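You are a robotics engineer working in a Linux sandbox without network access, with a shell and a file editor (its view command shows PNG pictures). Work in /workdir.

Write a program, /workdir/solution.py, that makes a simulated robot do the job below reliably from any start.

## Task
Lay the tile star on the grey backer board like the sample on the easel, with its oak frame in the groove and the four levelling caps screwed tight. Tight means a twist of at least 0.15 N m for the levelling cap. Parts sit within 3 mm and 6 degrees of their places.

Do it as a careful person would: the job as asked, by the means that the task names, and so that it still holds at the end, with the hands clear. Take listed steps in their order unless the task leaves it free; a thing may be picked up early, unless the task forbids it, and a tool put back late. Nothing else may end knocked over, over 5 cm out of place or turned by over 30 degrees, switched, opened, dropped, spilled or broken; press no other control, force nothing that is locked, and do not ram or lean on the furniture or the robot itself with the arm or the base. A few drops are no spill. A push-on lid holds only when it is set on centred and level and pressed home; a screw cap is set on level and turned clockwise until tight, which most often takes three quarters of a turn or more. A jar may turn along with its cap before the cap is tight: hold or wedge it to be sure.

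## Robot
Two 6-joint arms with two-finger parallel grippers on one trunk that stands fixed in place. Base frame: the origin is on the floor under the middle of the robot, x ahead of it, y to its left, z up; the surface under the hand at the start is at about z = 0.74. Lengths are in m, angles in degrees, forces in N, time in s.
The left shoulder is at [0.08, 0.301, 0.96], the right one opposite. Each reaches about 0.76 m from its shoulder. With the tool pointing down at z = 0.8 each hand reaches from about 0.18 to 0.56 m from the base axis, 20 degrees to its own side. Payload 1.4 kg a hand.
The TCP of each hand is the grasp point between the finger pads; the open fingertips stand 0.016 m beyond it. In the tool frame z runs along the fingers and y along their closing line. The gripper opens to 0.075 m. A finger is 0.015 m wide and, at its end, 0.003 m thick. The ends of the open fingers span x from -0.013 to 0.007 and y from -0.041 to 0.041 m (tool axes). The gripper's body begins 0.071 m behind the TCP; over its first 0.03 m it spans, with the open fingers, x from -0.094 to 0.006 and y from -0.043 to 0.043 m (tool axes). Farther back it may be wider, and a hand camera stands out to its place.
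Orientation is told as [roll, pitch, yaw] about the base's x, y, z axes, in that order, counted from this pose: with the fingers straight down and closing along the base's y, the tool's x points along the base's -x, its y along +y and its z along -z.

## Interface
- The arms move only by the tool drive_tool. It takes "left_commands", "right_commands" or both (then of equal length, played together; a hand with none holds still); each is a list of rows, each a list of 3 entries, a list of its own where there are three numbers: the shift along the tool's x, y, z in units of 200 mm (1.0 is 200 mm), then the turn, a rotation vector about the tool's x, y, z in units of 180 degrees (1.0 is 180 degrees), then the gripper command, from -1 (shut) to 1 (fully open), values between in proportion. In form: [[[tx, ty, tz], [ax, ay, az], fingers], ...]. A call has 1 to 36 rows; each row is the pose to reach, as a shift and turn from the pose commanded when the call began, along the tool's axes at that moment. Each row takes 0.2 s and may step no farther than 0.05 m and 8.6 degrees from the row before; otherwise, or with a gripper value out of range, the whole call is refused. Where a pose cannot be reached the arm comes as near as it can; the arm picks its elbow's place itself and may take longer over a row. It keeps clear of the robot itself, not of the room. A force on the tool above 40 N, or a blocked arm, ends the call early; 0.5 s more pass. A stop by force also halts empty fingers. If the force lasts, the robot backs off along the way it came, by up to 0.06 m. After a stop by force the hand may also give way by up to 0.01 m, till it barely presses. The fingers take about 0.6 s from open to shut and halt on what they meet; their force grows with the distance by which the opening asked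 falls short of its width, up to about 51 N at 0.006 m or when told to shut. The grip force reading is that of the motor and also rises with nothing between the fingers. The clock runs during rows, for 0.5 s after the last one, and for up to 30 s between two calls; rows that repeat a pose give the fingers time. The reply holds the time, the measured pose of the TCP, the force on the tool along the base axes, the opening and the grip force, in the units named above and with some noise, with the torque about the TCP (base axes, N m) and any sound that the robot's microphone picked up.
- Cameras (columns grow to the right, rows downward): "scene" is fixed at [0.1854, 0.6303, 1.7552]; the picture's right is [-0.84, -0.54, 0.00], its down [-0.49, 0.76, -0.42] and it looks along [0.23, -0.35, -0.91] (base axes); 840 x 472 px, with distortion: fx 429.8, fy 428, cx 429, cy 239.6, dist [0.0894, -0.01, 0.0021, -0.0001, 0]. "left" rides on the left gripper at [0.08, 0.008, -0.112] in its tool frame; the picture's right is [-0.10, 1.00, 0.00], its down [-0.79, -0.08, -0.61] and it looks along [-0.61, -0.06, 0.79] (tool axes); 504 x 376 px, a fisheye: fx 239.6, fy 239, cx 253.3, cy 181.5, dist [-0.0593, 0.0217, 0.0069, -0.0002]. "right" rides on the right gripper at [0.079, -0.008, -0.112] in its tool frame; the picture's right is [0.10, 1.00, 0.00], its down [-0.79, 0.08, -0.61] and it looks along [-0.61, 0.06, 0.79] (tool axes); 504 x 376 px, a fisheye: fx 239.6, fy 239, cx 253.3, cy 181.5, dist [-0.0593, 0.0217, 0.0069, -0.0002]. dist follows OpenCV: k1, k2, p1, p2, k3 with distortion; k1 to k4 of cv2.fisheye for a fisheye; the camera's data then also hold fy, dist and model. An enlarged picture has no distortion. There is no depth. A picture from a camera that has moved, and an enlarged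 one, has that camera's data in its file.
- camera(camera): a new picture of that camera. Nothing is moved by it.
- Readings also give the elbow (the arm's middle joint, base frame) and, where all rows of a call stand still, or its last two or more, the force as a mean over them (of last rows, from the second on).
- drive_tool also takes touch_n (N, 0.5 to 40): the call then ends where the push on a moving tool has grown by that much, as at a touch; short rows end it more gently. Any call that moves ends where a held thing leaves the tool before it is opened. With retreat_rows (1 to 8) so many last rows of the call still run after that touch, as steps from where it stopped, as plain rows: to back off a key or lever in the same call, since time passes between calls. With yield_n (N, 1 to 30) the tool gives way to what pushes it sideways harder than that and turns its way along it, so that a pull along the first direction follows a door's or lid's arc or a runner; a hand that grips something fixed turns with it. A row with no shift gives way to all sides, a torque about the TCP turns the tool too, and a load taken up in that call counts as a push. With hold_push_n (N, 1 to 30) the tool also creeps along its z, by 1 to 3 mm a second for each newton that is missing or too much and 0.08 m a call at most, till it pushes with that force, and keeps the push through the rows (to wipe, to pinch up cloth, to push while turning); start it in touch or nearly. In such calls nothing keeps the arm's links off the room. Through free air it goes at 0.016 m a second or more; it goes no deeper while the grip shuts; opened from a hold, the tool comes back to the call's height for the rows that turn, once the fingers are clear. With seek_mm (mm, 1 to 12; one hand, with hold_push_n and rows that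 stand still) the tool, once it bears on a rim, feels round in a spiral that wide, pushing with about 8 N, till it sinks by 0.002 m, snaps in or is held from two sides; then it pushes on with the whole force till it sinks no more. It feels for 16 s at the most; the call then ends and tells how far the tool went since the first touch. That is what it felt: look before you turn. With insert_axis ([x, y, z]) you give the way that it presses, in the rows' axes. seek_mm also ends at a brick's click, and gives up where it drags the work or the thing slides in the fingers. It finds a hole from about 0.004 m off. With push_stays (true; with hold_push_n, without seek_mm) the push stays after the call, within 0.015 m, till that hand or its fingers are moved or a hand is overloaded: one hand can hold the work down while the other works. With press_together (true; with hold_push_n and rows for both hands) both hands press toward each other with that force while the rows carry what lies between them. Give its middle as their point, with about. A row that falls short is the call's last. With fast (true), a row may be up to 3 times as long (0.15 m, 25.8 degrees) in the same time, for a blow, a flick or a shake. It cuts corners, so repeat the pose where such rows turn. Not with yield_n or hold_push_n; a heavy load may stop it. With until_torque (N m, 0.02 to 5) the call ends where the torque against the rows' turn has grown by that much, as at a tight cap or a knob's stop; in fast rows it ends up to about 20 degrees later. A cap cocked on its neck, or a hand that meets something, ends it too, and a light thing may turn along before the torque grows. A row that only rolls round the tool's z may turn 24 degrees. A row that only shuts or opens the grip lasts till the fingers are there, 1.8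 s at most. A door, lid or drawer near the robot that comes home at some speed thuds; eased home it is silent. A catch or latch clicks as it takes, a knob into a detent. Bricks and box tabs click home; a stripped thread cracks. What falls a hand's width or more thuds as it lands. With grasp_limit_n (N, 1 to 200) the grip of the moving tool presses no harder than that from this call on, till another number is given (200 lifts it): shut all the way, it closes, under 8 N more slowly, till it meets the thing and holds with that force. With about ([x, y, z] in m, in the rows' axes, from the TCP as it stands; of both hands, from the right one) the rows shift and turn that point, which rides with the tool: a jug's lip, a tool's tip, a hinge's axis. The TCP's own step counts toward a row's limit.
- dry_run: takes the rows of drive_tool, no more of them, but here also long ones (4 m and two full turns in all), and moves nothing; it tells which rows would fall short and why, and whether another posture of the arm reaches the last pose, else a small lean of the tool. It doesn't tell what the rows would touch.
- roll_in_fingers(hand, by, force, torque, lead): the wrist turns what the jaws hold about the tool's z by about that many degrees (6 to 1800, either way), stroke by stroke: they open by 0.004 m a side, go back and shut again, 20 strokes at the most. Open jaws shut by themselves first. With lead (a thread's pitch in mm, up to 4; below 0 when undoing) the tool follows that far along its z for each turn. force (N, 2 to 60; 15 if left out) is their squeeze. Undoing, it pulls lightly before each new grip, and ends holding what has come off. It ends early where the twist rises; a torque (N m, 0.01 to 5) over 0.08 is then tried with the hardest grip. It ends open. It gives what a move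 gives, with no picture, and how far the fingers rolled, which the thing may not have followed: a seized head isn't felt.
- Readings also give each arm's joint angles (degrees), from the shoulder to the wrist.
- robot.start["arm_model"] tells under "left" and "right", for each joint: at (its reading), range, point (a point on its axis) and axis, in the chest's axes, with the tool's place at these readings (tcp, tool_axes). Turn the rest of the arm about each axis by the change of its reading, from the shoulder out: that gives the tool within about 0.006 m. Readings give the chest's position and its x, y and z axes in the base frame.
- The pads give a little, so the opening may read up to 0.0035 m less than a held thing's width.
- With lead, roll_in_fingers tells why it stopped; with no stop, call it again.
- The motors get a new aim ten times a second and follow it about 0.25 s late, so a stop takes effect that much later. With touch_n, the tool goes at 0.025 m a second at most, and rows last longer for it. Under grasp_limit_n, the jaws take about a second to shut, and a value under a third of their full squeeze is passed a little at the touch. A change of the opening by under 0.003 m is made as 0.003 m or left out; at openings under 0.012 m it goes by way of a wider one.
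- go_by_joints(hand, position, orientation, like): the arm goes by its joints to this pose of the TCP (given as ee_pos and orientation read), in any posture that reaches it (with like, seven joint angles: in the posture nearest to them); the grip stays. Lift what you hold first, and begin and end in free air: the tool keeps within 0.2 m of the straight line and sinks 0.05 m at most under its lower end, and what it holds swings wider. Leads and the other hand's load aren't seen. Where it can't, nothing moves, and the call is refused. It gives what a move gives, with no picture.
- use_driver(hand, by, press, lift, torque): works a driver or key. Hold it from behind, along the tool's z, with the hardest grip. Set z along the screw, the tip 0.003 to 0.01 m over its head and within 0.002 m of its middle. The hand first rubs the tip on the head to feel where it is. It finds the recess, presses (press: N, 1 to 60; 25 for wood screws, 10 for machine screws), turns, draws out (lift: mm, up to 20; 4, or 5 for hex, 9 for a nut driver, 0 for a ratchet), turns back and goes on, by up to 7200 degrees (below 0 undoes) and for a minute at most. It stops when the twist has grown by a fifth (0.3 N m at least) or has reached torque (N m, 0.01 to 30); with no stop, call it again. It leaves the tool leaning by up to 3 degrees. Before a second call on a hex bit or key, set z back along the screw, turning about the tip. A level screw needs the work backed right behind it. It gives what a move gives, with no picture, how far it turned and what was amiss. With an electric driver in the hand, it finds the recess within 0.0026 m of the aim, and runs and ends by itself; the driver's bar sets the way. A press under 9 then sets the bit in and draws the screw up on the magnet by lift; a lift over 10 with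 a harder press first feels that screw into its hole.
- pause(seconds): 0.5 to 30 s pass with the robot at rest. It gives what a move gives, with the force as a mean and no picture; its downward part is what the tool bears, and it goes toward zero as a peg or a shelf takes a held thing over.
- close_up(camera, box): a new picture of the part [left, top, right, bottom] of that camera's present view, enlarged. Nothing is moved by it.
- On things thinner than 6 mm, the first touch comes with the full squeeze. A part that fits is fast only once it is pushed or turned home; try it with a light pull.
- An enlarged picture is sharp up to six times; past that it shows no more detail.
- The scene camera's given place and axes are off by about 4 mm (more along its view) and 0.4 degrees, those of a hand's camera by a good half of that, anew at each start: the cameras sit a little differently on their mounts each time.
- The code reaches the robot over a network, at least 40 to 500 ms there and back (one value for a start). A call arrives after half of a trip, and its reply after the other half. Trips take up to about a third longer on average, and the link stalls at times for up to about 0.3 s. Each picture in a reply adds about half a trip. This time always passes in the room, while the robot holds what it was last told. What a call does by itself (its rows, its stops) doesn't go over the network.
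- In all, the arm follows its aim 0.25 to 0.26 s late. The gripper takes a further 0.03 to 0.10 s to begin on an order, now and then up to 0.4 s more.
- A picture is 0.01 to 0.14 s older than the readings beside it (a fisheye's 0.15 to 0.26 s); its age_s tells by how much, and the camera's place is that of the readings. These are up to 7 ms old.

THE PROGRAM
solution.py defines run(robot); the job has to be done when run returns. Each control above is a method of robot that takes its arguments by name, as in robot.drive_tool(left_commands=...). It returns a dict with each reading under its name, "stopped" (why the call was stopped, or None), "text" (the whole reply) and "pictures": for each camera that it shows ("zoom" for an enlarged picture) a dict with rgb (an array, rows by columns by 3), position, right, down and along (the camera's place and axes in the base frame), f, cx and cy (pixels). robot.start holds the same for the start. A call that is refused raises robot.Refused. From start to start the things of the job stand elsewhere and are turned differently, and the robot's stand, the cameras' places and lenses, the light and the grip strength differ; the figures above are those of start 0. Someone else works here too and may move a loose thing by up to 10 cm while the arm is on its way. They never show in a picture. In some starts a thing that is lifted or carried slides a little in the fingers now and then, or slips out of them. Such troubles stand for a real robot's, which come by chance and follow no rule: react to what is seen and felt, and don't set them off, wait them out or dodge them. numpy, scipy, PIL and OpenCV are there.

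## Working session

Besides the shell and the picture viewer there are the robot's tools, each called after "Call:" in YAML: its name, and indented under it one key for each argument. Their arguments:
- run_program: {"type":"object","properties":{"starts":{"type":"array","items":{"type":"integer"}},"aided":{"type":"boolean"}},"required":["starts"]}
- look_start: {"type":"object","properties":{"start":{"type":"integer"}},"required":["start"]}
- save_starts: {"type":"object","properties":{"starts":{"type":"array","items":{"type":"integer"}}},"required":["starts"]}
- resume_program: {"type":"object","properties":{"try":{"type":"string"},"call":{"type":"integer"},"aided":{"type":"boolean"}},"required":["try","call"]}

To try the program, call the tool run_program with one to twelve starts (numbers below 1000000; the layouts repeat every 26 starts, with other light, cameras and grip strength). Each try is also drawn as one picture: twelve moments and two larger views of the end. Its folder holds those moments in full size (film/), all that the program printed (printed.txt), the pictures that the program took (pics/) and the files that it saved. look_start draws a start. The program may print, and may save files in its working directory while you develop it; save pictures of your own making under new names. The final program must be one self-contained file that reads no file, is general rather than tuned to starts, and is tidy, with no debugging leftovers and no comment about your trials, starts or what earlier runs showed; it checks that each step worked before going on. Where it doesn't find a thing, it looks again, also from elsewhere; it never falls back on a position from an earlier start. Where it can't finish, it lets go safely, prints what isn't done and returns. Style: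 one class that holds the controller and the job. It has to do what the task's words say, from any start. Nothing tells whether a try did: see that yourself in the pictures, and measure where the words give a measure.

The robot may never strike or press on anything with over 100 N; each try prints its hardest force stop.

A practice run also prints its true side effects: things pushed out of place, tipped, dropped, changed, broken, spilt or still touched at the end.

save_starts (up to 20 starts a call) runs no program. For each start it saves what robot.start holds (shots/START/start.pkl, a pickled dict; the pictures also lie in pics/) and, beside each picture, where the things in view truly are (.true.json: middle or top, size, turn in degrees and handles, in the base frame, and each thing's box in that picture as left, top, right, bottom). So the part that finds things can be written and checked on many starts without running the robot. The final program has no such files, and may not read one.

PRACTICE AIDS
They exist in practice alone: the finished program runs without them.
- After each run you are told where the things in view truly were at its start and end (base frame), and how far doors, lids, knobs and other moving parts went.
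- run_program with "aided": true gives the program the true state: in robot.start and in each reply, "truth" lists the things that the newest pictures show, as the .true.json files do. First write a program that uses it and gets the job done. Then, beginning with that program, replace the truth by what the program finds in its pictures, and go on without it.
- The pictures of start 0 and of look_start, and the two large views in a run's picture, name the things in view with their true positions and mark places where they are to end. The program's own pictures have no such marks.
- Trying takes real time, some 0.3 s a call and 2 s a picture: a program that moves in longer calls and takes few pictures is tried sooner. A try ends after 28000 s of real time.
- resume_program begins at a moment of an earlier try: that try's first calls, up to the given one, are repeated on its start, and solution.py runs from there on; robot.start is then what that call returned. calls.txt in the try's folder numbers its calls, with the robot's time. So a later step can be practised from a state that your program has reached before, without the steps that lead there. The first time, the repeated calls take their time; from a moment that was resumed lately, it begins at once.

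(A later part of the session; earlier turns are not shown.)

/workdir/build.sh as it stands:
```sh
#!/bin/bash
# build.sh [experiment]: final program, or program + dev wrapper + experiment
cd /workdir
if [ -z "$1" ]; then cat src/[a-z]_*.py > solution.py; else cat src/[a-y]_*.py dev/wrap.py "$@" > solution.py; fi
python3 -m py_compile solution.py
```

```bash
cd /workdir && cat src/e_plan.py
```

```text
    # ---- Keeping clear ----

    def obstacles(self, *ignored):
        """The blocks that stand on the table or beside it. Laid tiles count smaller, as a finger goes between them."""
        blocks = self.easel_blocks() + [self.board_block(), block(np.eye(4), (-0.1, -0.44, 0), (0.165, 0.44, 0.865))]
        laid = [part.pose for part in self.parts if part.placed and part.kind in TILES]
        blocks += [block(frame, *LAID_TILE) for frame in [self.board, *laid]]
        for quarter in range(4):
            cross = self.board @ pose(rz(quarter * np.pi / 2)) @ shift(PITCH / 2, PITCH / 2)
            blocks += [block(cross, np.array(half) * [-MM, -MM, 0], np.array(half) * MM)
                       for half in ((13, 1.8, 5), (1.8, 13, 5), (3, 3, 22))]
            blocks.append(block(cross @ shift(83 * MM, 83 * MM), (-0.006, -0.006, 0), (0.006, 0.006, 0.005)))
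        return blocks + [part_block(part.kind, part.pose) for part in self.parts
                         if not (part.placed and part.kind in TILES or any(part is other for other in ignored))]

    def clearance(self, hand, tool, opening, blocks, load=()):
        """The least gap between the blocks and an arm, with the points of a load given in the tool's frame."""
        fingers = FINGER_POINTS[:, :3] + np.outer(FINGER_POINTS[:, 3], [0, opening / 2, 0])
        bulk = np.r_[PALM_POINTS, apply(self.arms[hand].mount, CAMERA_POINTS)]
        points = apply(tool, np.r_[fingers, bulk, np.reshape(load, (-1, 3))])
        margins = np.r_[0.03 * (TIP - fingers[:, 2]), np.full(len(bulk), 3 * MM), np.zeros(len(load))]
        joints = arm_chain(hand, arm_joints(hand, tool)[0])[0]
        links = np.r_[np.linspace(joints[2], joints[3], 5), joints[4:5], [apply(tool, [-0.044, 0, -0.13])]]
        points, margins = np.r_[points, links], np.r_[margins, np.full(len(links), 0.045)]
        least = (points[:, 2] - TABLE - margins + 5 * MM * (np.arange(len(points)) < len(fingers))).min()
        for tall in (True, False):
            near = [each for each in blocks if (each[1].max() > 0.11) == tall
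                    and (tall or np.linalg.norm(each[0][:3, 3] - tool[:3, 3]) < 0.3)]
            low = tall | (points[:, 2] - margins < TABLE + 0.07)
            least = min(least, (gaps(points[low], near) - margins[low]).min(initial=1.0))
        return least

    def route(self, hand, goal, opening, load=(), ignored=()):
        """Poses through which a swing to the goal keeps clear of everything, or None."""
        start, blocks = self.true_tool(hand), self.obstacles(*ignored)
        need = min(8 * MM, *(0.7 * self.clearance(hand, end, opening, blocks, load) for end in (start, goal)))

        def drawn_back(tool, rise, back):
            return shift(*UP * rise - rz(self.bearing(hand, tool[:3, 3]))[:, 0] * back) @ tool

        def clear(first, second):
            q = [arm_joints(hand, tool)[0] for tool in (first, second)]
            count = int(max(np.linalg.norm((second - first)[:3, 3]) / 0.02, np.abs(q[1] - q[0]).max() / 0.1)) + 2
            return self.ease(hand, second) > -3 * MM and all(
                self.clearance(hand, arm_chain(hand, between)[2], opening, blocks, load) >= need
                for between in np.linspace(*q, count + 1)[1:])

        ways = [[]] + [[drawn_back(start, rise, out), drawn_back(goal, rise, back)]
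                       for rise in (0.015, 0.04, 0.08, 0.14) for out, back in product((0, 0.06, 0.15), repeat=2)]
        for way in ways:
            stops = [start, *way, goal]
            if all(clear(*leg) for leg in zip(stops, stops[1:])):
                return stops[1:]
        return None

    # ---- Planning ----

    @staticmethod
    @cache
    def grasps(kind):
        """The ways to hold a part, cheapest first: the tool's pose in its frame as it is taken, and once it hangs."""
        leans = np.array([0, 10, 20, 28, 36, 42, 47, 50]) * DEG
        if kind == "strip":
            ways = product(leans, np.array([-70, -45, -22, 0, 22, 45, 70, 85]) * MM,
                           np.array([0, -12, 12, -24, 24, -36, 36, -45, 45]) * DEG, (0, 2))
        elif kind == "cap":
            ways = product(leans, [0], [0], np.arange(0, 4, 0.25))
        else:
            ways = product(leans, np.array([0, 17]) * MM, [0], range(4))
        result = []
        for lean, back, roll, quarter in ways:
            tool = pose(ry(-lean) @ DOWN, (-back, 0, 0)) @ shift(-3 * MM * np.sin(lean), 0, -TIP)
            tool = shift(z=GRIP_HEIGHT[kind] - apply(tool, [6.1 * MM, 0, TIP])[2]) @ tool
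            turn = pose(rz(quarter * np.pi / 2))
            deeper = shift(z=-max(abs(roll) / (6 * DEG) - 4, 0) * MM)
            result.append(SimpleNamespace(
                tool=turn @ turned(rx(roll), SIZE[kind] * [0, 0, 0.75]) @ deeper @ tool, grip=turn @ tool, roll=roll,
                way=(lean, back, quarter % (4 / SYMMETRY[kind])), plain=not roll and quarter < 4 / SYMMETRY[kind],
                cost=(lean / (45 * DEG)) ** 2 + (roll / (12 * DEG)) ** 2 + (back / 0.3 / SIZE[kind][0]) ** 2))
        return sorted(result, key=lambda grasp: grasp.cost)

    def strain(self, hand, tools, opening, blocks, slack=0.0):
        """What it costs to bring a hand to these poses, or infinity. Tight spots and past failures cost more."""
        ease = room = 1.0
        for tool in tools:
            ease = min(ease, self.ease(hand, tool))
            if ease < -slack or tool[1, 3] * SIDE[hand] < -0.2:
                return np.inf
        for tool in tools:
            room = min(room, self.clearance(hand, tool, opening, blocks))
            if room < 1 * MM - slack:
                return np.inf
        failed = self.failed_at(hand, tools)
        if failed > 2:
            return np.inf
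        return 1.5 * np.exp(-ease / 0.015) + 5 * np.exp(-ease / 0.004) + 4 * np.exp(-room / 0.0025) + 2.5 * failed

    def failed_at(self, hand, tools):
        """How often something has gone wrong with this hand at about one of these poses."""
        return sum(other == hand and any(np.linalg.norm((tool - where)[:3, 3]) < 0.015
                                         and np.linalg.norm((tool - where)[:3, :3]) < 0.17 for tool in tools)
                   for other, where in self.failures)

    def failure(self, hand, tool, reason):
        """A setback that counts against a tool pose in the plans to come."""
        self.failures.append((hand, tool))
        return Setback(reason)

    def table_strain(self, hand, kind, tool, blocks):
        """The cost of taking or leaving a part on the table, and the opening that suits."""
        tools = [shift(z=rise) @ tool for rise in (0, 0.015, HOVER)]
        cost = self.strain(hand, tools, OPENING[kind], blocks)
        narrow = OPENING[kind] - 9 * MM
        if cost <= 0.5 or self.ease(hand, tool) < 0:
            return cost, OPENING[kind]
        return min((cost, OPENING[kind]), (0.5 + self.strain(hand, tools, narrow, blocks), narrow))

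    def filled(self, kind, quarter):
        return any(slot.part and (slot.kind, slot.quarter) == (kind, quarter % 4) for slot in self.slots)

    def seating(self, slot, grip, tilt, attempt=0):
        """The steps that bring a held part home: its pose and the force on it in the slot's frame, and the rows."""
        if slot.kind == "strip":
            return self.strip_seating(slot, tilt)
        return self.cap_seating(attempt) if slot.kind == "cap" else self.tile_seating(slot, grip)

    @staticmethod
    def cap_seating(attempt):
        """Rub a cap over its stem till it drops on, and start its thread. Each attempt aims a little elsewhere."""
        aside = rz(2.4 * attempt)[:, 0] * np.sqrt(attempt) * MM
        steps = [(pose(rz(20 * DEG), aside + rise * UP), 0 * UP, rows) for rise, rows in ((0.024, 0), (0.012, 4))]
        for k in range(9):
            way = rz(k * np.pi / 4)[:, 0]
            place = aside + 1.2 * MM * way + 0.012 * UP
            steps.append((pose(rz((20 - 3 * k) * DEG), place), 0.45 * way - 1.7 * UP, 1 + (k == 0)))
        return steps + [(pose(rz(-turn * DEG), THREAD * UP), -3 * UP, 3) for turn in (10, 20)]

    def tile_seating(self, slot, grip):
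        """Set a tile down short of the spacers and slide it up to them; one between two spacers goes in edge first."""
        x, y, z = np.eye(3)
        outward = x if slot.kind == "blue" else x + y
        pinched = np.round(np.abs(grip[:3, 1])) * (0.7 if slot.kind == "green" else -0.7 * x)
        fence = sum((rz(k * np.pi / 2)[:, 0] for k in range(1 if slot.kind == "blue" else 2)
                     if self.filled("strip", slot.quarter + k)), np.zeros(3))
        short, home = shift(*(3.5 * outward - 2.5 * fence) * MM), shift(*-0.6 * MM * outward)
        entry = short @ shift(y=3.5 * MM) @ turned(rx(6.5 * DEG), -0.028 * y) if slot.kind == "blue" else short
        steps = [(shift(z=0.028) @ entry, 0 * z, 0), (shift(z=0.007) @ entry, 0 * z, 5)]
        if fence.any():
            dipped = entry @ turned(Rotation.from_rotvec(np.cross(z, fence) * 6.5 * DEG).as_matrix(), 0.028 * fence)
            way = ((13, -4.5, 4), (13, 1, 3), (2, 0.5, 4)) if slot.kind == "blue" else ((8, -4.5, 4), (1, -3.5, 3), (0, 0.5, 4))
            steps = [(shift(*(rise * z + out * fence) * MM) @ dipped, 0 * z, rows)
                     for rise, out, rows in ((27, -4.5, 0), *way)]
        steps += [(entry, -1.2 * z, 4), (entry, -1.5 * z, 1)]
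        if slot.kind == "blue":
            steps += [(shift(y=-4.1 * MM) @ entry, -1.5 * z - 2.5 * y, 5), (shift(y=-0.6 * MM) @ short, -2 * z - 2 * y, 4)]
        return steps + [(home, -1.5 * z - 3 * outward, 5), (home, -1.2 * z - 0.3 * outward + pinched, 2)]

    def strip_seating(self, slot, tilt):
        """Dip a strip's inner edge into the groove, slide it up to the tiles, which squares them, and press it home.

        Where its tail meets another strip, the tail goes in first. Where reach is short it stays tilted.
        The last step pulls it outward, which only a strip in the groove withstands.
        A steeply tilted strip does not fit into the groove, and is set on the edge of the bed instead.
        """
        x, y, z = np.eye(3)
        tilted = turned(rx(-tilt), 0.006 * y)
        if tilt == STEEP:
            return [(shift(-2.5 * MM, 2.8 * MM, rise * MM) @ tilted, -force * z, rows)
                    for rise, force, rows in ((32, 0, 0), (11, 0, 6), (5, 1.5, 5), (5, 1, 1))]
        upright = tilted if tilt > STRIP_TILTS[0] else shift()
        boxed = self.filled("strip", slot.quarter - 1)
        entry = shift(3.5 * MM) @ turned(ry(-1.5 * DEG), -0.095 * x) @ tilted if boxed else shift(-6.5 * MM) @ tilted
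        steps = [(shift(0, out * MM, rise * MM) @ entry, force, rows) for out, rise, force, rows in (
            (-8, 30, 0 * z, 0), (-8, 12, 0 * z, 4), (-8, 5 - 6 * np.sin(tilt), -1.0 * z, 4),
            (0, 3, -1.5 * z + 4 * y, 7), (0, 0, -3.5 * z + 2 * y, 4))]
        if boxed:
            steps += [(shift(-4 * MM) @ entry, -2 * z + y - 3.5 * x, 5), (tilted, -4 * z + y - 2 * x, 4)]
        else:
            steps += [(upright, -1.5 * z + 3.5 * x, 6), (upright, -4 * z + y + x, 4)]
        return steps + [(upright, -4 * z - y, 4), (upright, -1.5 * z - 3 * y, 5)]

    @staticmethod
    def caging(grip):
        """How to work a strip from the bed into the groove: the tool's pose at a fingertip, and that tip's way.

        The strip leans on the outer finger, while the inner one slides over the bed and pushes its foot off the edge.
        """
        roll = STEEP + 7 * DEG
        corner = np.array([6.1 * MM, np.sign(grip[1, 1]) * CAGE / 2, TIP])
        turn, along = rx(-roll) @ grip[:3, :3], apply(grip, corner)[0] - 3 * MM
        return pose(turn, -turn @ corner), [shift(along, y * MM, 6.3 * MM) for y in (13.5, 5.5, 12)]

    def ending(self, hand, grip, slots, blocks, slack=0.0):
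        """The easiest way to bring a part that is held so into one of the slots, or None."""
        options = []
        for slot in slots:
            frame, count = self.board @ slot.frame, SYMMETRY[slot.kind]
            tilts = [0.0]
            if slot.kind == "strip":
                tilts = [STEEP] if slot.early and not self.filled("blue", slot.quarter) else STRIP_TILTS
            for turn, tilt in product(np.arange(count) * 2 * np.pi / count, tilts):
                alike = pose(rz(turn)) @ grip
                if self.ease(hand, frame @ pose(rx(-tilt)) @ alike) > -10 * MM - slack:
                    steps = self.seating(slot, alike, tilt)[::-1]
                    tools = [frame @ step @ alike for step, _, _ in steps[:-1:len(steps) // 5 + 1] + steps[-1:]]
                    if tilt == STEEP:
                        tool, way = self.caging(alike)
                        tools.append(frame @ shift(z=3 * MM) @ way[1] @ tool)
                    cost = (tilt / (12 * DEG)) ** 2 + self.strain(hand, tools, RELEASE[slot.kind], blocks, slack)
                    cost += slot.kind == "strip" and self.filled("strip", slot.quarter - 1)
                    options.append(SimpleNamespace(hand=hand, grip=alike, cost=cost, slot=slot, tilt=tilt))
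        return min((option for option in options if option.cost < np.inf), key=lambda option: option.cost, default=None)

    def direct_way(self, parts, slots):
        """The cheapest way to pick one of the parts up so that it can be seated without letting go, or None."""
        blocks, around = self.obstacles(), [self.obstacles(part) for part in parts]
        best, least, endings = None, np.inf, {}
        for grasp, hand in product(self.grasps(parts[0].kind), SIDE):
            if grasp.cost >= least or abs(grasp.roll) > 30 * DEG:
                break
            for part, others in zip(parts, around):
                if endings.get((hand, grasp.way), True) is None:
                    break
                cost, opening = self.table_strain(hand, part.kind, part.pose @ grasp.tool, others)
                if cost + grasp.cost < least:
                    if (hand, grasp.way) not in endings:
                        endings[hand, grasp.way] = self.ending(hand, grasp.grip, slots, blocks)
                    ending = endings[hand, grasp.way]
                    if ending and cost + grasp.cost + ending.cost < least:
                        least = cost + grasp.cost + ending.cost
                        best = SimpleNamespace(hand=hand, part=part, tool=grasp.tool, grip=grasp.grip, opening=opening)
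        return best

    def beginnings(self, part, count=6, move=np.eye(4)):
        """The easiest ways to pick a part up, where it is or after a move."""
        blocks, result = self.obstacles(part), []
        for grasp, hand in product(self.grasps(part.kind), SIDE):
            if len(result) == count and grasp.cost > result[-1].cost:
                break
            cost, opening = self.table_strain(hand, part.kind, move @ part.pose @ grasp.tool, blocks)
            if cost < np.inf:
                result.append(SimpleNamespace(hand=hand, part=part, tool=grasp.tool, grip=grasp.grip, opening=opening,
                                              cost=cost + grasp.cost))
                result = sorted(result, key=lambda start: start.cost)[:count]
        return result

    def sweeps(self, slot):
        """The ways to turn a cap on its stem: hand, grip, and the yaws from which and to which a stroke goes."""
        blocks, frame, result = self.obstacles(slot.part), self.board @ slot.frame, []
        for hand, grasp in product(SIDE, self.grasps("cap")):
            if grasp.plain:
                yaws = self.bearing(hand, frame[:3, 3]) - yaw_of(frame) + np.arange(70, -71, -10) * DEG
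                free = "".join("+" if self.strain(hand, [frame @ pose(rz(yaw), rise * UP) @ grasp.grip for rise in (0, 0.015)],
                                                  0.036, blocks) < 2 else " " for yaw in yaws)
                run = max(free.split(), key=len, default="")
                if len(run) > 3:
                    result.append(SimpleNamespace(hand=hand, grip=grasp.grip, first=yaws[free.index(run)],
                                                  span=(len(run) - 1) * 10 * DEG, cost=20 / len(run) + grasp.cost))
        return result

    def facing(self, hand, kind, frame, grip):
        """Of the grips that are alike on a part at this pose, the one that points most nearly away from the arm."""
        step = 2 * np.pi / SYMMETRY[kind]
        off = yaw_of(frame @ grip @ pose(DOWN)) - self.bearing(hand, frame[:3, 3])
        return pose(rz(-step * round(off / step))) @ grip

    def room_for(self, kind, frame, blocks):
        """The gap between a part at this pose and the blocks; below zero where it leaves the known tabletop."""
        points = apply(frame, PART_POINTS[kind])
        local = apply(inverse(self.board), points)[:, :2]
        inside = np.all((local >= self.extent[0]) & (local <= self.extent[1]))
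        return gaps(points, blocks).min() if inside else -1.0

    def spots(self, part, shunned=None):
        """Free poses on the table for a part, with their costs: roomy and handy ones first."""
        blocks, result = self.obstacles(part), []
        yaws = np.arange(0, 360 / SYMMETRY[part.kind], 30) * DEG
        for x, y in product(*(np.arange(low, high, 0.025) for low, high in self.extent.T)):
            place = apply(self.board, (x, y, 3 * MM - BED_HEIGHT))
            reach = np.hypot(place[0] - 0.06, abs(place[1]) - 0.3)
            if not 0.22 < reach < 0.6 or gaps(place[None], blocks)[0] < 0.03:
                continue
            cost = ((reach - 0.4) / 0.15) ** 2 + np.linalg.norm(place - part.pose[:3, 3]) / 0.4
            if shunned is not None:
                cost += 20 * np.exp(-np.linalg.norm(place - shunned) / 0.1) + 20 * np.exp(-np.hypot(x, y) / 0.1)
            for yaw in yaws:
                room = self.room_for(part.kind, flat(place, TABLE, yaw), blocks)
                if room > 0.012:
                    result.append((cost + 3 * np.exp(-room / 0.02), flat(place, TABLE, yaw)))
        return sorted(result, key=lambda spot: spot[0])

    def staging(self, part, holds, endings=(), shunned=None):
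        """Where to set a part down from one of the holds, so that it can be taken again for one of the endings."""
        blocks, options = self.obstacles(part), []

        def easiest(ways, frame):
            grips = [self.facing(way.hand, part.kind, frame, way.grip) for way in ways]
            costs = [self.table_strain(way.hand, part.kind, frame @ grip, blocks)[0] + way.cost
                     for way, grip in zip(ways, grips)]
            return min(zip(costs, ways, grips), key=lambda option: option[0], default=(0.0,))

        for cost, frame in self.spots(part, shunned):
            cost += easiest(endings, frame)[0]
            if cost < np.inf:
                more, hold, grip = easiest(holds, frame)
                if more < np.inf:
                    options.append(SimpleNamespace(hold=hold, frame=frame, grip=grip, cost=cost + more))
            if len(options) == 40:
                break
        return min(options, key=lambda option: option.cost, default=None)

    def endings(self, slots, blocks, count=4):
        """For each hand, the easiest ways to seat a part in one of the slots."""
        result = []
        for hand in SIDE:
            best = []
            for grasp in self.grasps(slots[0].kind):
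                if grasp.plain and (len(best) < count or grasp.cost < best[-1].cost):
                    ending = self.ending(hand, grasp.grip, slots, blocks)
                    if ending:
                        ending.cost += grasp.cost
                        best = sorted(best + [ending], key=lambda option: option.cost)[:count]
            result += best
        return result

    @staticmethod
    def slides(part):
        """The ways in which a part slides: straight when pushed toward its middle, swinging when pushed at an end.

        Each gives its cost, the direction into the face, that of the push, a point on its line, and one step.
        """
        middle, along, result = middle_of(part.kind, part.pose), rz(yaw_of(part.pose))[:, 0], []
        faces, slants = {"strip": (2, [0]), "cap": (16, [0])}.get(part.kind, (4, [0, 0.3, -0.3]))
        for angle, slant in product(np.arange(faces) * 2 * np.pi / faces, slants):
            way = rz(angle + slant) @ along
            result.append((2 * abs(slant), rz(angle) @ along, way, middle, shift(*way * 0.02)))
        quarters, off, pivot, cost = ((1, 3), 0.08, 0.08, 5) if part.kind == "strip" else (range(4), 0.017, 0.065, 1)
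        for quarter, end in product(quarters, (1, -1)) if part.kind != "cap" else ():
            way = rz(quarter * np.pi / 2) @ along
            aside = end * np.cross(way, UP)
            result.append((cost, way, way, middle + off * aside,
                           turned(rz(end * 0.02 / (off + pivot)), middle - pivot * aside)))
        return result

    def pushers(self, part, inward, way, point, moves):
        """Stances in which the shut fingers glide on the table or hook over a part's top: hand, cost and tool poses."""
        points = apply(part.pose, PART_POINTS[part.kind])
        foot, top = points[:, 2].min(), points[:, 2].max()
        for low, hand, lean, spin, yaw in product((foot + 1.5 * MM, top - 4.5 * MM), SIDE,
                                                  np.array([0, 20, 35, 45, 52, 58, 64]) * DEG,
                                                  np.array([0, 90, -90]) * DEG, np.array([0, 22, -22]) * DEG):
            turn = rz(self.bearing(hand, point) + yaw) @ ry(-lean) @ rz(spin) @ DOWN
            fingers = FINGER_POINTS[:, :3] @ turn.T
            rise = fingers[:, 2] - fingers[:, 2].min()
            lead = np.where(low + rise < top, fingers @ inward, -1)
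            touch = fingers[lead > lead.max() - 0.5 * MM].mean(0)
            overhang = lead.max() - lead[rise < 1 * MM].max()
            face = point - way * ((point - points[points[:, 2] > low - 2 * MM]) @ inward).max() / (way @ inward)
            track = [face - max(7 * MM - overhang, 1 * MM) * inward] + [apply(move, face) for move in moves]
            cost = (lean / (60 * DEG)) ** 2 + overhang / 0.02 + (low - foot > 2 * MM) + 2 * (inward @ turn[:, 0] < -0.3)
            yield hand, cost, [pose(turn, np.r_[(place - touch)[:2], low - fingers[:, 2].min()]) for place in track]

    def pushing(self, part):
        """The easiest push that brings a part toward where it is easy to take, or None."""
        blocks, best, least = self.obstacles(part), None, np.inf
        gap = min(gaps(apply(part.pose, PART_POINTS[part.kind]), blocks).min() - 2 * MM, 5 * MM)
        for cost, inward, way, point, step in self.slides(part):
            moves, ends = [step], []
            while len(moves) < 12 and self.room_for(part.kind, moves[-1] @ part.pose, blocks) > gap:
                ends += [(start.cost + len(moves) / 2, len(moves)) for start in self.beginnings(part, 1, moves[-1])
                         if start.cost < AWKWARD[part.kind] - 1.5]
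                if len(ends) > 1:
                    break
                moves.append(step @ moves[-1])
            if not ends:
                continue
            more, count = min(ends)
            moves = moves[:min(max(count, 2), 4)]
            for hand, total, tools in self.pushers(part, inward, way, point, moves):
                total += cost + more
                if total < least:
                    total += self.strain(hand, [*tools, shift(z=0.025) @ tools[0]], 0.0, blocks)
                if total < least:
                    best, least = SimpleNamespace(hand=hand, part=part, tools=tools, move=moves[-1], cost=total), total
        return best
```

```bash
cd /workdir && cat src/f_start.py src/g_hold.py src/h_job.py src/z_run.py
```

```text
    # ---- Getting to know the table ----

    def park(self, hand):
        goal = self.polar(hand, 35 * DEG, 0.31, 0.97)
        way = self.parts and self.route(hand, goal, self.arms[hand].opening)
        self.swing(hand, way or [goal])
        self.arms[hand].parked = True

    def find_board(self, hand):
        """Look about for the board, then calibrate the arm on it from several sides."""
        for bearing, radius, z in ((-30, 0.46, 0.95), (-42, 0.44, 0.98), (-18, 0.46, 0.98), (-30, 0.36, 1.0)):
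            self.swing(hand, [self.polar(hand, bearing * DEG, radius, z, 8 * DEG)], grip=1.0)
            view = self.look(hand)
            found = self.spot_board(view)
            if found.score > 0.7:
                break
        else:
            raise Unfinished("the board was not found")
        if self.board is None:
            self.board = flat(found.pose[:2, 3], TABLE + BED_HEIGHT, yaw_of(found.pose))
        self.add_sighting(view, found)
        self.calibrate(5)
        target = self.board[:3, 3] - rz(self.bearing(hand, self.board[:3, 3]))[:, 0] * 0.03
        for distance, *angles in ((0.15, 35, 15, 0), (0.10, 60, 10, -15), (0.13, 5, 30, 15), (0.16, -25, 5, 10),
                                  (0.10, -55, 15, 0), (0.09, 0, 10, -15)):
            tool = self.stance(hand, target, distance, *np.array(angles) * DEG)
            if tool is None:
                continue
            self.swing(hand, [tool])
            view = self.look(hand)
            found = self.fit(view, EDGES["board"], self.board, [2 * DEG] * 3 + [8 * MM] * 3, reach=10 * MM)
            if found.score < 0.7:
                found = self.spot_board(view)
            if found.score > 0.7:
                self.add_sighting(view, found)
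                self.calibrate()
        self.fit_fingers(self.look(hand, FINGER_VIEW))

    def find_easel(self, hand):
        side = SIDE[hand]
        self.swing(hand, [self.tool_pose(self.board[:3, 3] + [-0.03, 0.08 * side, 0.2], -18 * DEG * side, 55 * DEG)])
        found = self.spot_easel(self.look(hand))
        if found.score > 0.7:
            self.easel = found.pose

    def get_ready(self):
        """Calibrate both arms and list all the parts."""
        for hand in sorted(SIDE, key=lambda hand: -abs(self.true_tool(hand)[1, 3])):
            self.park(hand)
        for hand in SIDE:
            self.find_board(hand)
            if self.easel is None:
                self.find_easel(hand)
            for bearing, radius, z, lean in SURVEY:
                self.swing(hand, [self.polar(hand, bearing * DEG, radius, z, lean * DEG)])
                self.survey_view(self.look(hand))
            self.park(hand)
        self.widen_extent()

    def view_of(self, place, distance=0.16, spin=0.0):
        """Look at a place from above, with the arm that is nearer to it."""
        for hand in sorted(SIDE, key=lambda hand: -place[1] * SIDE[hand]):
            for lean in np.array([0, 20, 35]) * DEG:
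                tool = self.stance(hand, place, distance, spin, lean)
                if tool is not None and self.clearance(hand, tool, OPEN, self.obstacles()) > 0.015:
                    self.go(hand, tool, OPEN)
                    return self.look(hand)
        raise Setback("a place cannot be looked at")

    def search(self, kind, distance):
        """Look over the whole table till a loose part of a kind turns up."""
        for hand, (bearing, radius, z, lean) in product(SIDE, SURVEY):
            if not self.loose(kind):
                self.go(hand, self.polar(hand, bearing * DEG, radius, z, lean * DEG) @ shift(z=-distance), OPEN)
                self.take_stock(self.look(hand))

    # ---- Handling parts ----

    def go(self, hand, goal, opening=None):
        """Bring a hand to a pose on a clear way, with its fingers at an opening unless they hold something."""
        for other, arm in self.arms.items():
            if other != hand and not arm.parked:
                self.park(other)
        arm = self.arms[hand]
        held = arm.held
        load = apply(held.pose, PART_POINTS[held.part.kind]) if held else ()
        way = self.route(hand, goal, arm.opening if held else opening, load, [held and held.part])
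        if way is None:
            raise self.failure(hand, goal, "there is no clear way")
        arm.parked = False
        for stops in (way, [goal]):
            self.swing(hand, stops, None if held else 2 * opening / OPEN - 1)
            off = np.linalg.norm((self.true_tool(hand) - goal)[:3, 3])
            if not 0.008 < off < 0.025:
                break
        if off > 0.012:
            raise self.failure(hand, goal, "the hand did not get there")

    def lift(self, hand, height=HOVER):
        tool = self.true_tool(hand)
        self.slide(hand, [shift(z=rise) @ tool for rise in (0.012, height)], pace=5 * MM)

    def look_at(self, hand, kind):
        return self.look(hand, WIDE_VIEW if kind == "strip" else NEAR_VIEW, margin=7)

    def find_again(self, hand, part):
        """The pose of a part just below the hand. Where it is not there, its surroundings are put in doubt."""
        view = self.look_at(hand, part.kind)
        found = self.refit(view, part)
        self.robot.say('seen', round(found.score, 2), round(found.share, 2), tw(inverse(part.pose) @ found.pose))
        if not found.good or self.pattern_differs(view, part.kind, found.pose):
            self.forget(part)
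            self.doubts.append(part.pose[:3, 3])
            self.lift(hand, 0.025)
            raise Setback("a part is not where it was")
        part.pose = flat(found.pose[:2, 3], part.pose[2, 3], yaw_of(found.pose))
        return found.pose

    def pick(self, start):
        """Take a part and lift it."""
        hand, part = start.hand, start.part
        arm = self.arms[hand]
        self.go(hand, shift(z=HOVER) @ part.pose @ start.tool, start.opening)
        seen = self.find_again(hand, part)
        self.slide(hand, [shift(z=SIZE[part.kind][2] - GRIP_HEIGHT[part.kind] + 5 * MM) @ seen @ start.tool], pace=6 * MM)
        for _ in range(3):
            self.slide(hand, [seen @ start.tool], pace=3 * MM)
            high = (self.true_tool(hand) - seen @ start.tool)[2, 3]
            self.robot.say('down', ((self.true_tool(hand) - seen @ start.tool)[:3, 3] / MM).round(1))
            if -2.5 * MM < high < 2 * MM:
                break
        if high < 3.5 * MM:
            self.set_fingers(hand, 0.0)
        if abs(arm.opening - HELD_OPENING[part.kind]) > 2.5 * MM:
            self.set_fingers(hand, start.opening)
            self.lift(hand)
            self.doubts.append(part.pose[:3, 3])
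            raise self.failure(hand, part.pose @ start.tool, "the fingers did not get hold")
        off = to_twist(inverse(self.true_tool(hand)) @ seen @ start.tool) * [0, 1, 0, 1, 0, 1]
        taken = from_twist(off) @ inverse(start.grip)
        arm.held = SimpleNamespace(part=part, pose=taken, taken=taken, plain=inverse(start.grip))
        self.slide(hand, [shift(z=0.012) @ seen @ start.tool, shift(z=HOVER) @ seen @ start.tool], pace=6 * MM)

    def rename_grip(self, hand, grip):
        """Count the held part's frame so that the tool has about this pose in it, as far as its symmetry allows."""
        held = self.arms[hand].held
        step = 2 * np.pi / SYMMETRY[held.part.kind]
        turn = pose(rz(-step * round(yaw_of(grip @ held.pose) / step)))
        held.pose, held.taken, held.plain = held.pose @ turn, held.taken @ turn, held.plain @ turn

    def let_go(self, hand, opening):
        arm = self.arms[hand]
        frame, part = self.true_tool(hand) @ arm.held.pose, arm.held.part
        arm.held = None
        self.set_fingers(hand, opening)
        self.lift(hand)
        return part, frame

    def put_down(self, hand, spot):
        """Set the held part on a free spot of the table."""
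        held = self.arms[hand].held
        self.rename_grip(hand, spot.grip)
        grip = inverse(held.pose)
        if self.table_strain(hand, held.part.kind, spot.frame @ grip, self.obstacles(held.part))[0] == np.inf:
            lowest = apply(spot.grip @ held.pose, PART_POINTS[held.part.kind])[:, 2].min()
            grip = shift(z=-lowest) @ spot.grip
        self.go(hand, shift(z=HOVER) @ spot.frame @ grip)
        self.bear(hand, grip, [(shift(z=0.008) @ spot.frame, 0 * UP, 5), (spot.frame, -1.5 * UP, 4),
                               (spot.frame, -1.0 * UP, 1)])
        part, frame = self.let_go(hand, OPENING[held.part.kind] - 9 * MM)
        part.pose = flat(frame[:2, 3], TABLE, yaw_of(frame))
        self.find_again(hand, part)

    def put_aside(self, hand):
        held = self.arms[hand].held
        spot = self.staging(held.part, [SimpleNamespace(hand=hand, grip=inverse(held.plain), cost=0.0)])
        if spot is None:
            raise Unfinished("there is no room to set a part down")
        self.put_down(hand, spot)

    def push(self, way):
        """Push a part along with the shut fingers."""
        hand, part = way.hand, way.part
        self.go(hand, shift(z=0.025) @ way.tools[0], 0.0)
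        found = self.refit(self.look_at(hand, part.kind), part)
        self.robot.say('push', round(found.score, 2), round(found.share, 2), tw(inverse(part.pose) @ found.pose))
        if found.share > 0.4 and not found.good:
            self.doubts.append(part.pose[:3, 3])
            raise self.failure(hand, way.tools[0], "a part is not where it was")
        off = shift(*(found.pose - part.pose)[:3, 3] * (found.share > 0.4))
        tips = [off @ tool @ shift(z=TIP) for tool in way.tools]
        down = -1.2 * UP
        steps = [(shift(z=0.008) @ tips[0], 0 * UP, 4), (tips[0], down, 5)]
        steps += [(second, 0.8 * unit((second - first)[:3, 3]) + down, 5) for first, second in zip(tips, tips[1:])]
        self.bear(hand, shift(z=-TIP), steps + [(tips[-1], down, 1), (0.7 * tips[-1] + 0.3 * tips[-2], 0 * UP, 3)])
        self.failures.append((hand, way.tools[0]))
        part.pose = way.move @ part.pose
        self.doubts.append(part.pose[:3, 3])
        self.lift(hand)

    def seat(self, hand, slots):
        """Bring the held part home in the easiest of the slots, and let go."""
        held = self.arms[hand].held
        part = held.part
        ending = self.ending(hand, inverse(held.plain), slots, self.obstacles(part))
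        if ending is None:
            raise Setback("the part cannot be seated as it is held")
        slot = ending.slot
        self.robot.say('SEAT', part.kind, slot.quarter, hand, round(np.arccos(-ending.grip[2, 2]) / DEG), round(ending.tilt / DEG), round(ending.cost, 1))
        self.rename_grip(hand, ending.grip)
        self.go(hand, self.board @ slot.frame @ self.seating(slot, ending.grip, ending.tilt)[0][0] @ inverse(held.pose))
        for attempt in range(10 if part.kind == "cap" else 3):
            view = self.look_at(hand, part.kind)
            if not self.fit_held(view):
                raise Setback("the part sits awry in the fingers")
            frame, grip = self.fit_board(view) @ slot.frame, inverse(held.pose)
            if not self.ending(hand, grip, [slot], self.obstacles(part), slack=4 * MM):
                raise Setback("the part has slid too far in the fingers")
            steps = [(frame @ step, frame[:3, :3] @ force, rows)
                     for step, force, rows in self.seating(slot, grip, ending.tilt, attempt)]
            self.slide(hand, [steps[0][0] @ grip], pace=4 * MM)
            self.bear(hand, grip, steps[1:])
            miss = inverse(steps[-1][0]) @ self.true_tool(hand) @ held.pose
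            self.robot.say('miss', tw(miss))
            if self.is_home(part.kind, miss):
                break
            self.slide(hand, [shift(z=0.012) @ self.true_tool(hand), steps[0][0] @ grip], pace=5 * MM)
        else:
            self.suspect = True
            raise self.failure(hand, steps[0][0] @ grip, "the part does not go home")
        if part.kind == "strip":
            self.relax(hand)
        if ending.tilt == STEEP:
            self.ease_in(hand, frame)
        else:
            self.let_go(hand, RELEASE[part.kind])
        slot.part, part.placed, self.inspected = part, True, False
        part.pose = self.board @ slot.frame @ shift(z=THREAD * (part.kind == "cap"))
        view = self.look_at(hand, part.kind)
        board = self.fit_board(view)
        fits = [(each, self.fit_laid(view, board, each)) for each in self.slots if each.part and not each.tight]
        self.robot.say('END', *[f"{each.kind[0]}{each.quarter}:{found.score:.2f}/{found.share:.1f}/{found.miss / MM:.1f}" + (str(tw(inverse(each.part.pose) @ found.pose)) if each is slot else '') for each, found in fits if found.share > 0.5 or each is slot])
        self.suspect = any(found.share > 0.5 and not found.in_place for _, found in fits)

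    @staticmethod
    def is_home(kind, miss):
        """Whether a part that misses its last step by this much has gone home."""
        gone = apply(miss, FOOTPRINT[kind]) - FOOTPRINT[kind]
        if kind == "strip":
            return abs(gone[:, 1].mean()) < 5.5 * MM and np.all(np.abs(gone) < np.array([7, 8, 6]) * MM)
        return gone[:, 2].max() < 2.8 * MM and np.abs(miss[:2, 3]).max() < 6 * MM

    def ease_in(self, hand, frame):
        """Let go of a strip that leans on the edge of the bed, and work it into the groove between the fingers.

        Fingers that stand wider than they are told would close on the strip as soon as both touch it.
        """
        arm = self.arms[hand]
        tool, way = self.caging(inverse(arm.held.pose))
        ready, pushed, back = (frame @ place for place in way)
        arm.held = None
        self.set_fingers(hand, CAGE)
        arm.grip = max(arm.grip, 2 * (arm.opening + 0.2 * MM) / OPEN - 1)
        outward = -frame[:3, 1]
        self.bear(hand, tool, [(ready, 0 * UP, 8), (ready, -1.6 * UP, 4), (ready, 0.7 * outward - 1.5 * UP, 3),
                               (pushed, outward - 1.5 * UP, 16), (pushed, 1.8 * outward - 1.7 * UP, 6)])
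        self.robot.peek(self, hand, frame, 'pushed')
        self.bear(hand, tool, [(shift(z=2 * MM) @ back, 0 * UP, 8)])
        self.robot.peek(self, hand, frame, 'back')
        self.set_fingers(hand, 32 * MM)
        self.lift(hand)

    def tighten(self, slot):
        """Turn a cap clockwise, stroke by stroke, till two strokes in a row end on the twist asked for."""
        sweep = min(self.sweeps(slot), key=lambda option: option.cost, default=None)
        if sweep is None:
            raise Unfinished("a cap cannot be reached to turn it")
        hand, grip, rows = sweep.hand, sweep.grip, int(sweep.span / (7 * DEG)) + 1
        self.go(hand, self.board @ slot.frame @ pose(rz(sweep.first), 0.022 * UP) @ grip, RELEASE["cap"])
        frame = self.fit_board(self.look_at(hand, "cap")) @ slot.frame
        stops = 0
        while stops < 2 and slot.turned < 1.6 * THREAD_TURN:
            rise = (1 * MM + THREAD * max(1 - slot.turned / THREAD_TURN, 0)) * UP
            first, last = (frame @ pose(rz(yaw), rise) for yaw in (sweep.first, sweep.first - sweep.span))
            self.slide(hand, [first @ grip], pace=13 * MM if slot.turned else 4 * MM)
            self.set_fingers(hand, 0.0)
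            reply = self.bear(hand, grip, [(last, -1.0 * UP, rows)], until_torque=TIGHT)
            gone = sweep.span - to_twist(inverse(last @ grip) @ self.true_tool(hand))[:3] @ grip[2, :3]
            slot.turned += gone
            stops = stops * (gone < 25 * DEG) + 1 if reply["stopped"] else 0
            if stops: self.robot.say('stop', round(gone / DEG), round(slot.turned / DEG), self.arms[hand].opening)
            self.relax(hand)
            self.set_fingers(hand, RELEASE["cap"])
        self.lift(hand, 0.025)
        if stops < 2:
            raise Unfinished("a cap does not get tight")
        slot.tight, slot.part.pose = True, self.board @ slot.frame

    # ---- The job ----

    def open_slots(self):
        """The slots whose turn it is. A strip that is tilted in goes before the tiles.

        The strips go in clockwise from the far one, which leaves their tails free; far caps go first.
        """
        def rank(slot):
            within = {"strip": -slot.quarter % 4, "cap": slot.quarter in (1, 2)}.get(slot.kind, 0)
            return (-1, 0) if slot.early else (list(SLOT).index(slot.kind), within)

        slots = [slot for slot in self.slots if not slot.part]
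        return [slot for slot in slots if rank(slot) == min(map(rank, slots))]

    def clear_away(self, place, spared=None):
        """Move the loose part that is most in the way of reaching a place."""
        def hindrance(part):
            base = np.array([0.06, 0.3 * np.sign(place[1]), place[2]])
            return gaps(place + unit(base - place) * np.array([[0], [0.05], [0.1]]), [part_block(part.kind, part.pose)]).min()

        for part in sorted(self.loose(), key=hindrance)[:5]:
            starts = part.cleared < 2 and part is not spared and self.beginnings(part)
            spot = starts and self.staging(part, starts, shunned=place)
            if spot:
                part.cleared += 1
                self.robot.say('CLEAR', part.kind, part.pose[:2, 3], spot.frame[:2, 3])
                self.pick(spot.hold)
                return self.put_down(spot.hold.hand, spot)
        raise Unfinished("there is no way to get at a part or at its place")

    def fill(self, slots):
        """Seat a part in one of the slots, or else do what has to come before that."""
        kind = slots[0].kind
        for distance in (0.0, 0.04):
            self.search(kind, distance)
        parts = self.loose(kind)
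        if not parts:
            raise Unfinished(f"a {NAME[kind]} was not found")
        if not any(start.cost < AWKWARD[kind] for part in parts for start in self.beginnings(part, 1)):
            if self.push_one(parts):
                return
        start = self.direct_way(parts, slots)
        if start:
            self.pick(start)
            return self.seat(start.hand, slots)
        endings = self.endings(slots, self.obstacles())
        if not endings:
            return self.clear_away((self.board @ slots[0].frame)[:3, 3])
        for part in parts:
            starts = self.beginnings(part)
            spot = starts and self.staging(part, starts, endings)
            if spot:
                self.robot.say('STAGE', part.kind, part.pose[:2, 3], spot.frame[:2, 3], round(spot.cost, 1))
                self.pick(spot.hold)
                return self.put_down(spot.hold.hand, spot)
        if not self.push_one(parts):
            self.clear_away(parts[0].pose[:3, 3], parts[0])

    def push_one(self, parts):
        """Push one of the parts to where it is easier to take. Tells whether there was a way to."""
        way = min(filter(None, map(self.pushing, parts)), key=lambda option: option.cost, default=None)
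        if way:
            self.robot.say('DRAG', way.part.kind, way.part.pose[:2, 3], (way.move @ way.part.pose)[:2, 3], way.hand, round((apply(way.tools[0], [0, 0, TIP])[2] - TABLE) / MM), round(np.arccos(-way.tools[0][2, 2]) / DEG), round(way.cost, 1))
            self.push(way)
        return way is not None

    def inspect(self):
        """Look over the board from two sides. Parts that are not in their places count as loose again."""
        views = [self.view_of(self.board[:3, 3], 0.13, spin) for spin in (25 * DEG, -45 * DEG)]
        boards = [self.fit_board(view) for view in views]
        self.inspected, self.suspect, out = True, False, []
        for slot in (slot for slot in self.slots if slot.part and not slot.tight):
            fits = [self.fit_laid(view, board, slot) for view, board in zip(views, boards)]
            out.append(f"{slot.kind[0]}{slot.quarter}:" + ",".join(f"{f.score:.2f}/{f.share:.1f}/{f.miss / MM:.1f}" for f in fits))
            fits = [found for found in fits if found.share > 0.3]
            if fits and not any(found.in_place for found in fits):
                found = max(fits, key=lambda fit: fit.score)
                part, slot.part, slot.turned = slot.part, None, 0.0
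                part.placed, part.pose = False, found.pose
                if not found.there:
                    self.forget(part)
                    self.doubts.append(part.pose[:3, 3])
                print(f"A {NAME[slot.kind]} is not in its place")
        self.robot.say('INSPECT', *out)

    def step(self):
        """Do the next thing. Tells whether there was anything left to do."""
        slots = self.open_slots()
        holding = [hand for hand, arm in self.arms.items() if arm.held]
        slack = [slot for slot in self.slots if slot.kind == "cap" and slot.part and not slot.tight]
        capless = not any(self.filled("cap", quarter) for quarter in range(4))
        if holding:
            self.put_aside(holding[0])
        elif self.doubts:
            self.take_stock(self.view_of(np.r_[self.doubts.pop()[:2], TABLE]))
        elif slack:
            self.tighten(slack[0])
        elif self.suspect or not self.inspected and (not slots or slots[0].kind == "cap" and capless):
            self.inspect()
        elif slots:
            self.fill(slots)
        else:
            return False
        return True

    def work(self):
        """Work step by step, and plan anew after each setback."""
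        setbacks = 0
        for _ in range(150):
            try:
                self.robot.keep(self)
                if not self.step():
                    return
            except (Setback, self.robot.Refused) as setback:
                setbacks += 1
                print(f"Setback: {setback}")
                if setbacks > 9:
                    break
        raise Unfinished("too much went wrong")

    def choose_early_strips(self):
        """Mark the strips that would be hard to reach over the tiles."""
        blocks = self.obstacles(*self.loose())
        blocks += [block(self.board @ slot.frame, *LAID_TILE) for slot in self.slots if slot.kind in TILES]
        for slot in self.slots:
            slot.early = slot.kind == "strip" and not any(way.cost < 3.7 for way in self.endings([slot], blocks, 1))

    def do_job(self):
        try:
            self.get_ready()
            self.choose_early_strips()
            self.work()
        except Unfinished as reason:
            print(f"Not finished: {reason}")
        for hand in SIDE:
            if not self.arms[hand].parked:
                self.park(hand)


def run(robot):
    TileStar(robot).do_job()
```

```bash
cd /workdir && cat t55.py; cat dev/e25.py; cat dev/wrap.py; cat rb.sh; cat dev/e24.py | head -30; ls runs 2>/dev/null | tail -12; ls
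```

```text
from dev.off import *
from multiprocessing import Pool
run=sys.argv[1];get,idx=snaps(run)
D=[l.split() for l in open(f'runs/{run}/say.txt') if ' DROP ' in l]
K=[(next(k for k,(c,fn) in enumerate(idx) if c>int(d[0]) and fn=='view_of')+int(os.environ.get('N',0)),d[2]) for d in D]
ims=[];extra=[]
for k,kind in K:
    J,v=get(k);J.robot.say=lambda *a:None;J.parts+=extra;t=time.time();f=J.spot_stray(v,kind);items=[]
    if f:
        P=settled(kind,f.pose);extra.append(J.enlist(kind,P));items=[(EDGES[kind],f.pose,'')]
        print(v.call,kind,'%.2f %.2f'%(f.score,f.share),middle_of(kind,f.pose).round(3),'tilt %.0f yaw %.0f'%(np.arccos(min(1,P[2,2]))/DEG,yaw_of(P)/DEG),'%.1fs'%(time.time()-t))
    else: print(v.call,kind,'NONE')
    im=draw(J,v,items,mask=False)[40:400,70:430].copy();cv2.putText(im,f'{v.call} {kind}',(5,25),0,.8,(0,255,0),2);ims.append(im)
grid(ims,4,330)
def main(rb):
    J=TileStar(rb);J.get_ready();rng=np.random.default_rng(int(abs(J.board[1,3]*1e5)))
    parts=list(J.parts);rng.shuffle(parts)
    for part in parts:
        try:
            st=J.beginnings(part,4)
            if not st: continue
            st=st[rng.integers(len(st))];J.pick(st);h=st.hand;T=J.true_tool(h)
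            for _ in range(8):
                f=rng.uniform(0,1);d=(J.board[:3,3]-T[:3,3])*[f,f,0]+[0,0,rng.uniform(0.01,0.07)];G=shift(*d)@T
                held=J.arms[h].held
                if J.ease(h,G)>0.01 and J.clearance(h,G,OPEN,J.obstacles(part),apply(held.pose,PART_POINTS[part.kind]))>0.01: break
            else: G=T
            J.go(h,G);P=(J.true_tool(h)@J.arms[h].held.pose)[:3,3];J.arms[h].held=None;J.forget(part)
            v=rz(rng.uniform(0,6.3))[:,0]*0.015
            a=J.arms[h];J.send(h,[shift(*v*k)@a.aim for k in(1,2,3)],[min(1,a.grip+2)]*3)
            rb.say('DROP',part.kind,P,round((P[2]-TABLE)/MM));J.lift(h,0.05)
            for spin in(0,50*DEG): J.view_of(np.r_[P[:2],TABLE],0.16,spin)
        except Setback as e:
            rb.say('setback',e)
            for h,a in J.arms.items():
                if a.held: a.held=None;J.set_fingers(h,OPEN)


# ======== dev wrapper ========
import sys, pickle, time, traceback, copy
class Log:
    def __init__(s,robot): s.r=robot;s.L=[];s.Refused=robot.Refused;s.start=robot.start;s.add('start',{},robot.start);s.base=0;s.C={};s.S=[];s.T=[]
    def add(s,n,k,r):
        d={a:b for a,b in r.items() if a not in('pictures',)}
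        d['pictures']={c:{a:b for a,b in p.items() if a!='rgb'} for c,p in r.get('pictures',{}).items()}
        s.L.append((n,k,d))
    def __getattr__(s,n):
        def f(**k):
            r=getattr(s.r,n)(**k);s.add(n,k,r);return r
        return f
    def say(s,*a): s.T.append(' '.join(map(str,(s.ncalls(),*a))))
    def peek(s,J,h,F,t): J.look(h,[150,40,355,245]);s.say('peek',t,max((apply(inverse(F)@J.true_tool(h),[0.006,k*J.arms[h].opening/2,TIP])/MM for k in(1,-1)),key=lambda p:p[1]),J.arms[h].opening,round(J.ease(h,J.true_tool(h))/MM))
    def note(s,**k): s.L.append(('note',k,{}))
    def ncalls(s): return s.base+sum(n not in('note','start') for n,_,_ in s.L)
    def state(s,J): return pickle.dumps({k:([] if k=='sightings' else v) for k,v in J.__dict__.items() if k not in('robot','last') and not callable(v)})
    def keep(s,J,tag=''): s.C[s.ncalls()]=(tag,s.state(J))
    def restore(s,run,call):
        J=TileStar.__new__(TileStar);J.__dict__.update(pickle.loads(pickle.load(open(f'/workdir/runs/{run}/keep.pkl','rb'))[call][1]));J.robot=s;s.base=call;return J
    def save(s): open('say.txt','w').write('\n'.join(s.T)+'\n');pickle.dump(s.L,open('log.pkl','wb'));pickle.dump(s.C,open('keep.pkl','wb'));pickle.dump(s.S,open('snaps.pkl','wb'))
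_look=TileStar.look
def _logged_look(J,hand,box=WIDE_VIEW,margin=11):
    v=_look(J,hand,box,margin);rb=J.robot;rb.S.append((rb.ncalls(),sys._getframe(1+(margin!=11)).f_code.co_name,hand,dict(rb.L[-1][2]['pictures']['zoom'],margin=margin),rb.state(J)));return v
TileStar.look=_logged_look
_follow=TileStar.follow
def _logged_follow(J,hand,path,grips=None,springs=None,**k):
    a=J.arms[hand];q0=a.q;c0=arm_joints(hand,a.aim)[0];r=_follow(J,hand,path,grips,springs,**k)
    if not springs and a.in_sync: J.robot.note(tag='follow',hand=hand,q0=q0,c0=c0,path=np.array(path),cmd=arm_joints(hand,a.aim)[0],q=a.q,held=a.held and a.held.part.kind)
    if r['stopped'] and 'torque grew' not in r['stopped'] or 'out of reach' in r['text']: J.robot.say('STOP',r['stopped'],[l[:150] for l in r['text'].split('\n') if 'reach' in l])
    if 'sound' in r['text'] or 'crack' in r['text']: J.robot.say('SOUND',[l for l in r['text'].split('\n') if 'sound' in l or 'crack' in l])
    return r
TileStar.follow=_logged_follow
np.set_printoptions(precision=2,suppress=True,linewidth=200)
def tw(T): return (to_twist(T)[[3,4,5,0,1,2]]/[MM,MM,MM,DEG,DEG,DEG]).round(1)
def run(robot):
    global print
    rb=Log(robot);print=lambda *a:(rb.say('!!',*a),sys.stdout.write(' '.join(map(str,(rb.ncalls(),*a)))+'\n'))
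    try: main(rb)
    finally: rb.save()
#!/bin/bash
# rb.sh run call [steps]: build a resume program
cd /workdir; echo "RUN,CALL,STEPS='$1',$2,${3:-0}" > dev/resarg.py; ./build.sh dev/resarg.py dev/res.py; python3 -c "
import pickle;print(sorted(pickle.load(open('runs/$1/keep.pkl','rb'))))"
def rub(var,aside):
    steps = [(pose(rz(20 * DEG), aside + rise * UP), 0 * UP, rows) for rise, rows in ((0.024, 0), (0.012, 4))]
    z,F,r,f,n={'old':(0.009,1,1.2,0.4,9),'a':(0.012,1.7,1.2,0.45,9),'b':(0.012,1.5,2.2,0.5,17),'c':(0.0115,1.0,2.2,0.4,17)}[var]
    for k in range(n):
        way = rz(k * np.pi / 4)[:, 0];g=1 if n==9 else min(1,0.35+k/12)
        steps.append((pose(rz((20 - 24/(n-1) * k) * DEG), aside + g*r * MM * way + z * UP), f * way - F*UP, 1 + (k == 0)))
    return steps+[(pose(rz(-4*DEG),aside+z*UP),-2.5*UP,2)]
def main(rb):
    J=rb.restore('034_start6',555);J.failures=[]
    slots=J.open_slots();st=J.direct_way(J.loose('cap'),slots);J.pick(st);hand=st.hand;held=J.arms[hand].held;part=held.part
    e=J.ending(hand,inverse(held.plain),slots,J.obstacles(part));slot=e.slot;J.rename_grip(hand,e.grip)
    J.go(hand,J.board@slot.frame@J.seating(slot,e.grip,0)[0][0]@inverse(held.pose))
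    v=J.look_at(hand,'cap');J.fit_held(v);frame,grip=J.fit_board(v)@slot.frame,inverse(held.pose)
    for var in('a','c'):
        out=[]
        for off in [(0,0),(0,0),(2,0),(0,2),(-2,0),(0,-2),(2.5,2.5),(-2.5,2.5),(-2.5,-2.5),(2.5,-2.5)]:
            steps=[(frame@s,frame[:3,:3]@f,r) for s,f,r in rub(var,np.r_[off,0]*MM)]
            J.slide(hand,[steps[0][0]@grip],pace=4*MM)
            J.bear(hand,grip,steps[1:]);p=apply(inverse(frame),(J.true_tool(hand)@held.pose)[:3,3])/MM
            out.append(f'{off}:'+('IN' if p[2]<9 else '')+str(p.round(1)))
            J.slide(hand,[shift(z=0.012)@J.true_tool(hand),steps[0][0]@grip],pace=5*MM)
        rb.say(var,*out)
038_start6
039_start6
040_start6
041_start12
041_start2
041_start3
041_start4
041_start7
041_start8
042_start20
042_start25
042_start3
__pycache__
ba0.py
ba1.py
ba2.py
ba3.py
ba4.py
build.sh
dev
ed.py
fing.py
g0.py
g1.py
hy.py
kin0.py
lay.py
lg.py
mp.py
ortho.py
pics
q1.py
rb.sh
rs.sh
runs
sheet.py
shots
solution.py
sp.py
src
src_bak1
src_bak2
start0
sv.py
t1.py
t10.py
t11.py
t12.py
t13.py
t13a.py
t13b.py
t14.py
t15.py
t16.py
t17.py
t18.py
t19.py
t2.py
t20.py
t21.py
t22.py
t23.py
t24.py
t25.py
t26.py
t27.py
t28.py
t29.py
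t3.py
t30.py
t31.py
t4.py
t40.py
t41.py
t42.py
t43.py
t44.py
t45.py
t46.py
t47.py
t48.py
t49.py
t5.py
t50.py
t51.py
t52.py
t53.py
t54.py
t55.py
t6.py
t7.py
t8.py
t9.py
tr.py
v
```

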